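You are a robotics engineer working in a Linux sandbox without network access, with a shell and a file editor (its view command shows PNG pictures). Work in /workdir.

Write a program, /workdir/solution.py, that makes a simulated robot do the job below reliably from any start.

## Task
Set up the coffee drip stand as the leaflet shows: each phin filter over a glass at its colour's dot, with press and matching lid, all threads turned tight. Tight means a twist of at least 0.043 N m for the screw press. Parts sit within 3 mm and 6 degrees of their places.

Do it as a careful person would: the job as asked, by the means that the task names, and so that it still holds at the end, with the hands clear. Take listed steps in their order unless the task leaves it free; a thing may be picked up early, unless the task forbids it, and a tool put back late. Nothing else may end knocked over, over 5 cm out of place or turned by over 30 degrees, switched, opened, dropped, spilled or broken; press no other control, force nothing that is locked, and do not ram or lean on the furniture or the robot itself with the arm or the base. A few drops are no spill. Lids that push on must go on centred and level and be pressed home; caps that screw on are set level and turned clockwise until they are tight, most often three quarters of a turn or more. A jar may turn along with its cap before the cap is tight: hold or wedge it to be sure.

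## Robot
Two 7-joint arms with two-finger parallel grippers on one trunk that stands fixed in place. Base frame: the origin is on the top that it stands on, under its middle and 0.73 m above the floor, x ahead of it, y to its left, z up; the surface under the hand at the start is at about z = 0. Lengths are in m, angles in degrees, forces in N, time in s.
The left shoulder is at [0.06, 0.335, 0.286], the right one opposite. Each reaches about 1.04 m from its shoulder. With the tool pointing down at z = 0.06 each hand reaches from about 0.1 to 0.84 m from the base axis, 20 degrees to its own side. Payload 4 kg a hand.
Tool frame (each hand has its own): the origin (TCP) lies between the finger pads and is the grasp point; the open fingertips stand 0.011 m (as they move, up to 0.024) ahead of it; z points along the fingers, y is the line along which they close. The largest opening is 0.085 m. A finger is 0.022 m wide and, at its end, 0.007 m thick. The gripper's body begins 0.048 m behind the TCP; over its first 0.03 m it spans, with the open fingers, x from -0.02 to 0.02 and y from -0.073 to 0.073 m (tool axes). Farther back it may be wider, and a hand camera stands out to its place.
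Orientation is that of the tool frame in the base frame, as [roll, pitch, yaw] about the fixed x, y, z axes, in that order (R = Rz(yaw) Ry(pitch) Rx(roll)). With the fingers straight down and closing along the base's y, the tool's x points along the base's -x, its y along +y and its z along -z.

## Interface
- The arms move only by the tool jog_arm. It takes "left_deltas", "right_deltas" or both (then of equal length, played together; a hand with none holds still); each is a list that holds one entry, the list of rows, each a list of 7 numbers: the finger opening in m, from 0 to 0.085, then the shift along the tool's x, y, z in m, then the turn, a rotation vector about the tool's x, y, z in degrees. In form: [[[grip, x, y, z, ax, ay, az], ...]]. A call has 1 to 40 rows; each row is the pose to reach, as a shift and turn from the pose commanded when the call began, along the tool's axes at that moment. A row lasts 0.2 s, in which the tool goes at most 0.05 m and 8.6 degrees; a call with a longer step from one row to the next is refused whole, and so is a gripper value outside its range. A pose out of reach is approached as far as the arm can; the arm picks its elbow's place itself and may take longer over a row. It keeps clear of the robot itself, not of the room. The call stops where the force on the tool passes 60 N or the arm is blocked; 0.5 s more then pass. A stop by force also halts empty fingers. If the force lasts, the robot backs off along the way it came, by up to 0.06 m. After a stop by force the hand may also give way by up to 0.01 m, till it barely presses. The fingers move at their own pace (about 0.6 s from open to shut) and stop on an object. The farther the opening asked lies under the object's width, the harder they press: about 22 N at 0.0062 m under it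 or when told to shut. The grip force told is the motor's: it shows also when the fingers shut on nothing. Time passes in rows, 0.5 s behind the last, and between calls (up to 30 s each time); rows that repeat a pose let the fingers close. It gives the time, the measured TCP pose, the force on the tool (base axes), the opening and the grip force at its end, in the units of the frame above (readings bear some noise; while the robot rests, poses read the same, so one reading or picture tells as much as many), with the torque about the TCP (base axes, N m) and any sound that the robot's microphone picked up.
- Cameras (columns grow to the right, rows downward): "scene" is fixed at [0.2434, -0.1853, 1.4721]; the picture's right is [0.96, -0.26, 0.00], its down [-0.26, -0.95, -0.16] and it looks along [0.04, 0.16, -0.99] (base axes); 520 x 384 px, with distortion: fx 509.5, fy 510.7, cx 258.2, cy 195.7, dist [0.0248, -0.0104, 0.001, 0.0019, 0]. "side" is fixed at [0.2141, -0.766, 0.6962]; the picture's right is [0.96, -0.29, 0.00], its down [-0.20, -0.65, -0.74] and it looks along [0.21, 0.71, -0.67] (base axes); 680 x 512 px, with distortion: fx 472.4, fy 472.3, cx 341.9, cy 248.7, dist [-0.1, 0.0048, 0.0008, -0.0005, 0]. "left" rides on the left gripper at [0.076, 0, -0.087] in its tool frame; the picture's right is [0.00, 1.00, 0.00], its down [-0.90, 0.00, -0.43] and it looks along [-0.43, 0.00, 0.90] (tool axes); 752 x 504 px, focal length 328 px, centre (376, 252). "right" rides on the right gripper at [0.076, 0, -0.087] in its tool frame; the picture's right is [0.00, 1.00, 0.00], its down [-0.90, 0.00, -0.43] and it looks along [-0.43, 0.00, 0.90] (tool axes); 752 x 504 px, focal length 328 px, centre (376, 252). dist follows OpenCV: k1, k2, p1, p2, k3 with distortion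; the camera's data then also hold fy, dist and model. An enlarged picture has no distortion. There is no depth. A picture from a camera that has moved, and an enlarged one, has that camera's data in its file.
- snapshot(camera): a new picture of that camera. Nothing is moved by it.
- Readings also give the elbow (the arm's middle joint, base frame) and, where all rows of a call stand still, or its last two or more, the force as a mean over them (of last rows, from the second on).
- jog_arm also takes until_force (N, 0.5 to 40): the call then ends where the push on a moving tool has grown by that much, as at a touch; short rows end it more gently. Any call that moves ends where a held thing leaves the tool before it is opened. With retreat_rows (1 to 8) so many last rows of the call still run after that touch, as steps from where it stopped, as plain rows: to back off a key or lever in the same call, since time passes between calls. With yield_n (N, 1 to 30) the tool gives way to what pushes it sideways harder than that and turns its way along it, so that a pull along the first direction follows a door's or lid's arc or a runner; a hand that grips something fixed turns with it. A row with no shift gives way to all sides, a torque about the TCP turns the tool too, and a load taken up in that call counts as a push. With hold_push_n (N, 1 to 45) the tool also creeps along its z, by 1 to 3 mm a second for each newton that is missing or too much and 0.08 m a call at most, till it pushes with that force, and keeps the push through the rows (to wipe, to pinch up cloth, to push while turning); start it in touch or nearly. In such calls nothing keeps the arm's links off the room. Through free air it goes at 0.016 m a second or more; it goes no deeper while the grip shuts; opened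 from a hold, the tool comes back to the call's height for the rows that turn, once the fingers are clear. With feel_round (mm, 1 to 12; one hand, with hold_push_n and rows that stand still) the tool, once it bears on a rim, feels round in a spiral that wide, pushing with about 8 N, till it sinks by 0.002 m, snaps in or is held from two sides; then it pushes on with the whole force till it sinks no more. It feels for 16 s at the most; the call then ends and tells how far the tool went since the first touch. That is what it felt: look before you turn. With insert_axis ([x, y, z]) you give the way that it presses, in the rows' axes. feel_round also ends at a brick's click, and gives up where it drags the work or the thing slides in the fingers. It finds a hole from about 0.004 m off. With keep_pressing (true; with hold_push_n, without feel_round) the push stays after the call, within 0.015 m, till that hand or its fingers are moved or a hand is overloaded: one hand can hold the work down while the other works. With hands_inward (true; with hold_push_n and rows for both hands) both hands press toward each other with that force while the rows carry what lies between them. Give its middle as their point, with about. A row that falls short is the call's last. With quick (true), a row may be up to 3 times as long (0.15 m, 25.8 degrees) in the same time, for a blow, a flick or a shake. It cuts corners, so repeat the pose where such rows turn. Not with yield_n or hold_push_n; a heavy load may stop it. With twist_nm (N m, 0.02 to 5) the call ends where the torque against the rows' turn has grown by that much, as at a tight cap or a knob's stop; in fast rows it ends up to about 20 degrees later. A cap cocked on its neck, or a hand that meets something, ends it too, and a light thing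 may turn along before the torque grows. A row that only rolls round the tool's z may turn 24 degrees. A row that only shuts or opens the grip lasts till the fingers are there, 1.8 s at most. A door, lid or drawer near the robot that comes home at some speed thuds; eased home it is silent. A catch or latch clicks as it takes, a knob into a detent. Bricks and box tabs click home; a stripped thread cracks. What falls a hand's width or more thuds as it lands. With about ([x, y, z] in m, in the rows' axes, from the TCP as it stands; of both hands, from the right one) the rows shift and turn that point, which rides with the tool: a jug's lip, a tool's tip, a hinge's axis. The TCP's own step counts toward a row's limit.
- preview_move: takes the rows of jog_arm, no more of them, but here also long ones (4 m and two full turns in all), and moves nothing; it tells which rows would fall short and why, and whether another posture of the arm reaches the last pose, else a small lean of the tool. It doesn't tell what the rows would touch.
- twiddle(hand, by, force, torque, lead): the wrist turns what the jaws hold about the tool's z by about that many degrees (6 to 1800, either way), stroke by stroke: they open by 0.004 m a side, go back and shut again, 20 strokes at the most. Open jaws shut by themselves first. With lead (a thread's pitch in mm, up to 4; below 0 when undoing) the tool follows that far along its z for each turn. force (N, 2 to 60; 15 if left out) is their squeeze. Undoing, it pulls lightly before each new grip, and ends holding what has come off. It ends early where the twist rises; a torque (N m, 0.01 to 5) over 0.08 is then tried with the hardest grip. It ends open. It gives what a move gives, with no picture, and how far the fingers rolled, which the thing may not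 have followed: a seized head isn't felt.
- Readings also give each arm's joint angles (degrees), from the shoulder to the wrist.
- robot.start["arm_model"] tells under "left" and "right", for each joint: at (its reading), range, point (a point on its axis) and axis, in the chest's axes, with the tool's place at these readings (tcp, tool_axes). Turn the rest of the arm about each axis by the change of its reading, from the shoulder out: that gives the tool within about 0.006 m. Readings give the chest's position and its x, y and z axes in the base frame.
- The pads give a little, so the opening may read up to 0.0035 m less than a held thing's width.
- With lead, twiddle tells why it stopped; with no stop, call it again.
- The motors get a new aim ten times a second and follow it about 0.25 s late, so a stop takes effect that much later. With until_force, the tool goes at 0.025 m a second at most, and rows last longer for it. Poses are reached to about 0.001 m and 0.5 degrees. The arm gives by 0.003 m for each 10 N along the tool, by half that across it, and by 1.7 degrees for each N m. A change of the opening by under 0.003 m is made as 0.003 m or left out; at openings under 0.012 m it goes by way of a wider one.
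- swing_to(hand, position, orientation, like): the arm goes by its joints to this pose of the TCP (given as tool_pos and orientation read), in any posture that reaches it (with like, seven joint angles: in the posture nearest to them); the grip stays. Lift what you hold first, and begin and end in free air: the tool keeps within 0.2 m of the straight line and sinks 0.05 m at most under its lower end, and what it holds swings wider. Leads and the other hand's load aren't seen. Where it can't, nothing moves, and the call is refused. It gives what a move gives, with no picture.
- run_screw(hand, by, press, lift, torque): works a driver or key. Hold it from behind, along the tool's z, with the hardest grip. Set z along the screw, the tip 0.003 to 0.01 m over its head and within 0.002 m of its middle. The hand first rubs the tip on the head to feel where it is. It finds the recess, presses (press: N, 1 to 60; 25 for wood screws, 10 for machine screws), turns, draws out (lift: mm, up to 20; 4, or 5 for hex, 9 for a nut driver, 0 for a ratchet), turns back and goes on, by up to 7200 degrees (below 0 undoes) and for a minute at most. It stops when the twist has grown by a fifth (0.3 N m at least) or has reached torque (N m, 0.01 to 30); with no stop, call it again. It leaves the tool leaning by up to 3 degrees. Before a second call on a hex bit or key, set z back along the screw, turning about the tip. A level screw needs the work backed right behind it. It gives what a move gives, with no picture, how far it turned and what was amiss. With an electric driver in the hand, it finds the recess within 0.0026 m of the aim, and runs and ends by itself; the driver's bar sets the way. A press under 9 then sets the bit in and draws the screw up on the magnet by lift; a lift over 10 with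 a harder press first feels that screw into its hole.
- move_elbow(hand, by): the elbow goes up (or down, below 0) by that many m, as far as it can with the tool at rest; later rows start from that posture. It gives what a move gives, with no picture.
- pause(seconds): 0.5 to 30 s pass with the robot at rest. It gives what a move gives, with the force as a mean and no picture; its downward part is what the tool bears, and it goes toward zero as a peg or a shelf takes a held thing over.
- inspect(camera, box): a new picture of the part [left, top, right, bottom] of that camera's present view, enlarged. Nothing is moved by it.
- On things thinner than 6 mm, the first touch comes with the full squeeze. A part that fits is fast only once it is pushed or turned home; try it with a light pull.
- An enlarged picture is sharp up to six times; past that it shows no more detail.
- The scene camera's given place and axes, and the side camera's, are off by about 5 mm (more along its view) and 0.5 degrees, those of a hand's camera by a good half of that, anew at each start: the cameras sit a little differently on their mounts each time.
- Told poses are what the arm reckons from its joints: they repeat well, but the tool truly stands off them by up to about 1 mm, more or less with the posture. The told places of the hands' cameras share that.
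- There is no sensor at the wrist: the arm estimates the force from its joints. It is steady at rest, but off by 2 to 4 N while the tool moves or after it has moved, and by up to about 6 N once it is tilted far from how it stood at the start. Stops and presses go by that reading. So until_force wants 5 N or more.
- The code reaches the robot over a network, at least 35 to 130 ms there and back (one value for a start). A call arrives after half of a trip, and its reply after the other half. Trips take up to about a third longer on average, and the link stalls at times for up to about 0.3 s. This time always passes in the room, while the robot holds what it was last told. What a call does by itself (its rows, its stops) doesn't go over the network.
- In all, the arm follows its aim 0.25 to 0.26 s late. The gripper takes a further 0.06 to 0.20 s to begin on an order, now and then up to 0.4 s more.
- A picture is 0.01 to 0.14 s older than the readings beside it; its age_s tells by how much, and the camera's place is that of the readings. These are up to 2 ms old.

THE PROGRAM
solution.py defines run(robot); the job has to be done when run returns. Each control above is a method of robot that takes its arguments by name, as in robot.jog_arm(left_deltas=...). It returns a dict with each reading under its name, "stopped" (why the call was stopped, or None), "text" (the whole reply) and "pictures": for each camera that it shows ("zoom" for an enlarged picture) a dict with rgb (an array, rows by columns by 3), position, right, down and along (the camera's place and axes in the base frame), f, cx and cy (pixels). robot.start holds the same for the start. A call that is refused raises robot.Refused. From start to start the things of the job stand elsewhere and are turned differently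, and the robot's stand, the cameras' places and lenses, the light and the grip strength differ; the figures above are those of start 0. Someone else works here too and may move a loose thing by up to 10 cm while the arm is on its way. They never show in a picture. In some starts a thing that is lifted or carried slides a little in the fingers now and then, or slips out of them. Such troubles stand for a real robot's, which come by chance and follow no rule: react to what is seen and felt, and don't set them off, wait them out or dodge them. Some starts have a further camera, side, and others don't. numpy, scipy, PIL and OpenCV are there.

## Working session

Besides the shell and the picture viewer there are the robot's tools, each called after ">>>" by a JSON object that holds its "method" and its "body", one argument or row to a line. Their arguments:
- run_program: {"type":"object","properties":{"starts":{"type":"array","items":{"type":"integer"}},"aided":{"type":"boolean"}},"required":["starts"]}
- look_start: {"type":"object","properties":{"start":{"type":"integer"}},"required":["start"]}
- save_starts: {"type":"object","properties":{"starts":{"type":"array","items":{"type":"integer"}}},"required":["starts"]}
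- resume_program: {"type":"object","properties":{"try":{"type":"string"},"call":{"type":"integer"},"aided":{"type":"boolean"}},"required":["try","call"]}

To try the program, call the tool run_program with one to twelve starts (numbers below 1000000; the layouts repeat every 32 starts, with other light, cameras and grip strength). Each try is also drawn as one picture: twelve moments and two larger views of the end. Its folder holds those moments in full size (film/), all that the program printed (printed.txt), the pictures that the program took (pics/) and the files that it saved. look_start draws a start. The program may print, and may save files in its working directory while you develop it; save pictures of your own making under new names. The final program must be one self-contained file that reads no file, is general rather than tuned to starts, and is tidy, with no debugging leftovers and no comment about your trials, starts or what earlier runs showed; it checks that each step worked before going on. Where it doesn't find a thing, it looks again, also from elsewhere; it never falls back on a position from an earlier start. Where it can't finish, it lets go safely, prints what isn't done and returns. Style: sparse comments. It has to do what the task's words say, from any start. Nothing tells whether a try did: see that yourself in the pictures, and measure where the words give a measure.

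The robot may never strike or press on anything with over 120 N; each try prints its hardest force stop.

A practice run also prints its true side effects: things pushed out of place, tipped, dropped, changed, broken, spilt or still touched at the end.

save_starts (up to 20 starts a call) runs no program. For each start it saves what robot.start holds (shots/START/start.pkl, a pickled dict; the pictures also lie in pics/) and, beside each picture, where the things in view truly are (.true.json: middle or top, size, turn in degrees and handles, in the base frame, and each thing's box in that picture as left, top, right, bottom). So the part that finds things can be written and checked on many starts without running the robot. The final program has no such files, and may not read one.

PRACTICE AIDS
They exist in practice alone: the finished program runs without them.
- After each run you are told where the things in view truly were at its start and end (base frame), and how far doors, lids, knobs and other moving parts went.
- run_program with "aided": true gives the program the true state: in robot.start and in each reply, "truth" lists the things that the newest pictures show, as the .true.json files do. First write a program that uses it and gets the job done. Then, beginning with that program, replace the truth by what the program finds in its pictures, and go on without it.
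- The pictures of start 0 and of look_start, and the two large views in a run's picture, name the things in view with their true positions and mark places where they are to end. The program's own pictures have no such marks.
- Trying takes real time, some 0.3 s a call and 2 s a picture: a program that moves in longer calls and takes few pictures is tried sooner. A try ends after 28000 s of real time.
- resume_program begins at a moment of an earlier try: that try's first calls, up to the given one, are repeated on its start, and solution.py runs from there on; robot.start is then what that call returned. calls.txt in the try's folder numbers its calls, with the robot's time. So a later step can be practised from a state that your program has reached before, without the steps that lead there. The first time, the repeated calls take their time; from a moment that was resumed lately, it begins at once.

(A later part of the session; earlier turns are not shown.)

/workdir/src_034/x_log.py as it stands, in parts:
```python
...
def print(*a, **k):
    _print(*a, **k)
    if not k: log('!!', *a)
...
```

```bash
cd /workdir; cmp solution.py runs/036_start101/solution.py && echo same; python3 - <<'E'
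import numpy as np, cv2, glob
# stand x,y,yaw ; shelf x,y ; gold, red, blue: glass, phin, lid (mm), from the true end lists
T={101:((288,77,-25),(289,77),[(214,110),(215,110),(215,110)],[(289,77),(289,77),(289,76)],[(361,44),(362,43),(363,43)]),
206:((288,112,-133),(289,113),[(343,172),(343,173),(343,173)],[(289,112),(289,114),(289,114)],[(235,53),(234,56),(234,55)]),
311:((321,141,-169),(322,141),[(400,156),(401,157),(401,157)],[(322,141),(321,142),(321,142)],[(242,126),(242,127),(243,127)]),
416:((318,80,-152),(318,79),[(389,117),(389,117),(389,118)],[(318,79),(318,79),(318,79)],[(247,42),(247,41),(247,40)]),
521:((363,65,170),(364,65),[(442,49),(442,51),(443,50)],[(362,64),(363,66),(363,65)],[(284,79),(285,79),(286,78)]),
626:((202,102,-42),(202,103),[(142,156),(143,156),(143,156)],[(203,102),(201,104),(202,103)],[(261,49),(261,50),(262,49)]),
731:((259,25,-136),(260,25),[(316,80),(318,81),(318,81)],[(259,25),(260,24),(261,24)],[(201,-31),(202,-30),(203,-31)]),
836:((234,125,33),(233,126),[(166,81),(166,83),(166,82)],[(234,124),(233,126),(233,126)],[(302,169),(300,168),(300,167)]),
941:((347,93,-30),(346,93),[(277,133),(277,132),(278,132)],[(346,93),(347,92),(347,91)],[(416,53),(415,52),(416,52)]),
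1046:((324,118,178),(325,117),[(404,115),(405,114),(406,114)],[(325,117),(326,116),(326,115)],[(243,119),(246,119),(246,119)])}
for s,((x,y,a),sh,*cols) in T.items():
    u=np.array([np.cos(np.radians(a)),np.sin(np.radians(a))]); n=np.linalg.norm; r=[]
    for k,(g,p,l) in zip((-80,0,80),cols):
        r.append((n(g-((x,y)+k*u)),n(p-(sh+k*u)),n(np.subtract(l,p)),n(p-((x,y)+k*u)),n(l-((x,y)+k*u))))
    print(s,'shelf %.1f'%n(np.subtract(sh,(x,y))),'glass %.1f phin/shelf %.1f lid/phin %.1f | phin/stand %.1f lid/stand %.1f'%tuple(np.max(r,0)))
rows=[]
for s in (101,206):
    f=sorted(glob.glob(f'runs/036_start{s}/pics/*.png'))[-21:-15]
    print([p[-13:] for p in f])
    end=cv2.imread(f'runs/036_start{s}/film.png')[600:1000,40:600]
    rows.append(np.hstack([cv2.resize(end,(420,300))]+[cv2.resize(cv2.imread(p),(448,300)) for p in (f[0],f[-1])]))
cv2.imwrite('v/a.png',np.vstack(rows))
E
```

```text
same
101 shelf 1.0 glass 1.7 phin/shelf 1.7 lid/phin 1.0 | phin/stand 1.5 lid/stand 2.5
206 shelf 1.4 glass 1.6 phin/shelf 1.6 lid/phin 1.0 | phin/stand 2.6 lid/stand 2.5
311 shelf 1.0 glass 1.0 phin/shelf 1.9 lid/phin 1.0 | phin/stand 1.6 lid/stand 1.6
416 shelf 1.0 glass 1.0 phin/shelf 0.6 lid/phin 1.0 | phin/stand 1.5 lid/stand 2.5
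521 shelf 1.0 glass 2.1 phin/shelf 1.4 lid/phin 1.4 | phin/stand 1.0 lid/stand 2.0
626 shelf 1.0 glass 1.0 phin/shelf 1.4 lid/phin 1.4 | phin/stand 2.2 lid/stand 1.0
731 shelf 1.0 glass 0.8 phin/shelf 1.0 lid/phin 1.4 | phin/stand 1.5 lid/stand 2.2
836 shelf 1.4 glass 1.0 phin/shelf 1.6 lid/phin 1.0 | phin/stand 1.8 lid/stand 1.9
941 shelf 1.0 glass 1.0 phin/shelf 1.4 lid/phin 1.0 | phin/stand 1.6 lid/stand 2.0
1046 shelf 1.4 glass 2.1 phin/shelf 1.4 lid/phin 1.0 | phin/stand 2.8 lid/stand 3.6
['/408_zoom.png', '/417_zoom.png', '/419_zoom.png', '/446_zoom.png', '/470_zoom.png', '/477_zoom.png']
['/402_zoom.png', '/411_zoom.png', '/413_zoom.png', '/441_zoom.png', '/465_zoom.png', '/471_zoom.png']
```

View /workdir/v/a.png

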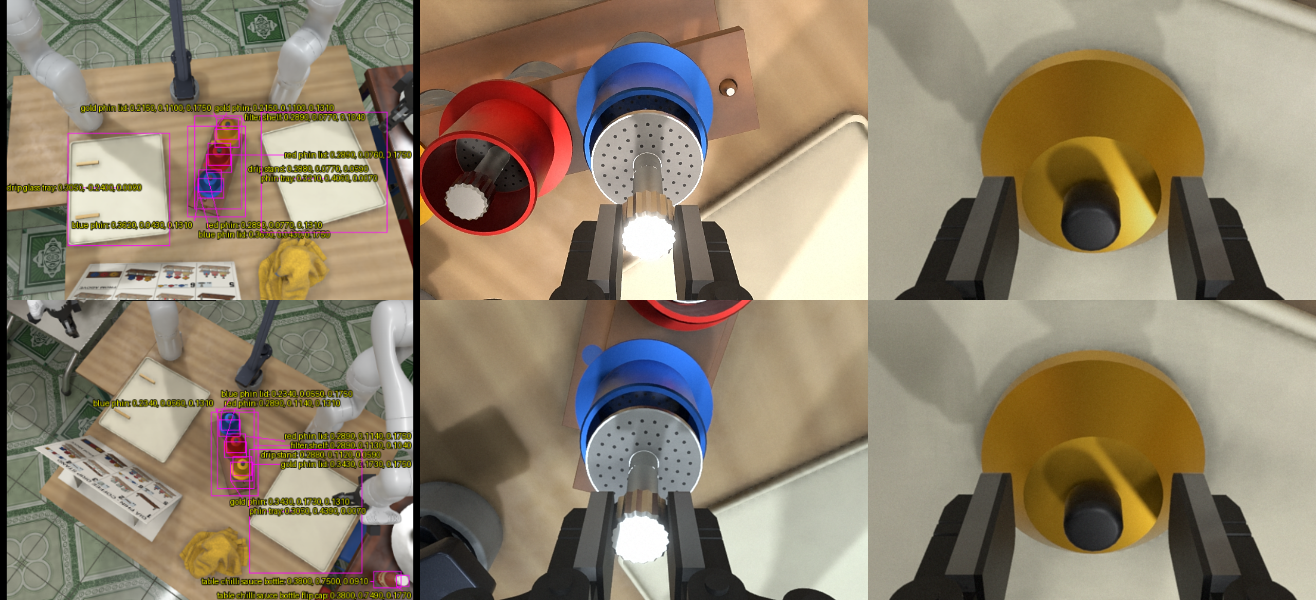

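```bash
cd /workdir; python3 - <<'E'
import numpy as np, cv2, glob
f=sorted(glob.glob('runs/036_start206/pics/*.png'))[-14:-6]
im=[cv2.resize(cv2.imread(p),(330,221)) for p in f]
cv2.imwrite('v/a.png',np.vstack([np.hstack(im[:4]),np.hstack(im[4:])]))
E
cmp solution.py solution_036.py && echo "final in place"; grep -n '#' solution.py
```

```text
final in place
83:# Edges are rows of a point and its tangent.
707:# How high over its support's foot each part comes to rest, and how deep it goes in on the way, in mm.
709:# The press's height at its stop; a stroke's turn, the press's descent in it and the push (N) that goes with it.
711:# The arm can't feel so small a twist. It follows from the push: DRAG is the phin's friction, in N m per newton.
802:    # Looking
975:    # Planning
1030:    # Acting
1085:        # The load hides its place, so the first look is from beside it, or with the shelf held across the stand.
```

View /workdir/v/a.png

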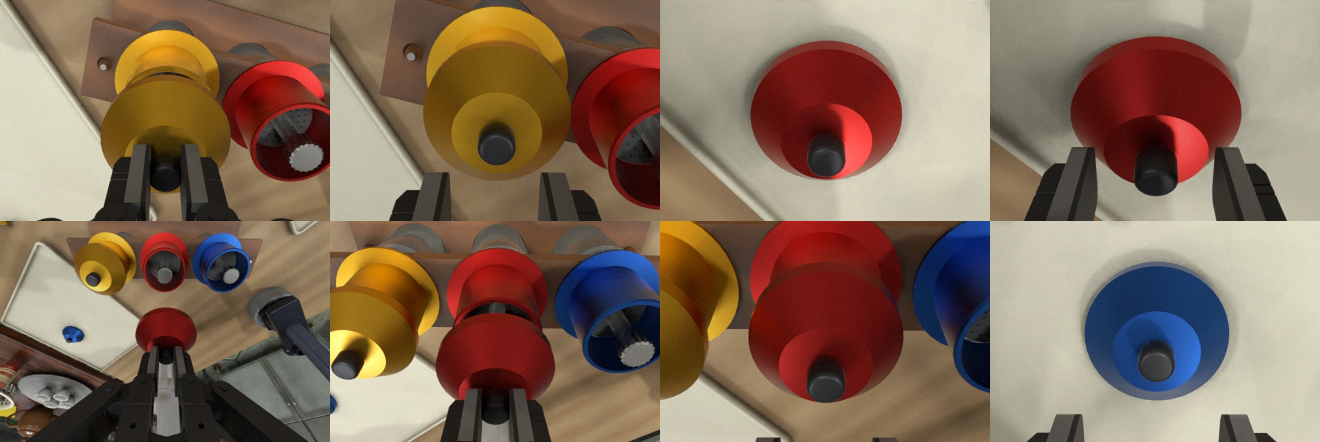

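```bash
cd /workdir && cmp solution.py runs/036_start101/solution.py && echo same && python3 -m py_compile solution.py && wc -l solution.py && grep -nE "open\(|pickle|truth|imwrite|np\.load|np\.save" solution.py; ls -d runs/036* ; for d in runs/036_start*; do echo "== $d"; tail -n 4 $d/printed.txt; done
```

```text
same
1256 solution.py
runs/036_start101
runs/036_start1046
runs/036_start206
runs/036_start311
runs/036_start416
runs/036_start521
runs/036_start626
runs/036_start731
runs/036_start836
runs/036_start941
== runs/036_start101
Trouble: the shelf slipped out of the fingers.
The drip stand is set up.
== runs/036_start1046
The drip stand is set up.
== runs/036_start206
The drip stand is set up.
== runs/036_start311
The drip stand is set up.
== runs/036_start416
The drip stand is set up.
== runs/036_start521
The drip stand is set up.
== runs/036_start626
The drip stand is set up.
== runs/036_start731
The drip stand is set up.
== runs/036_start836
Trouble: the pictures of the stand do not agree.
The drip stand is set up.
== runs/036_start941
Trouble: the press is no longer there.
The drip stand is set up.
```

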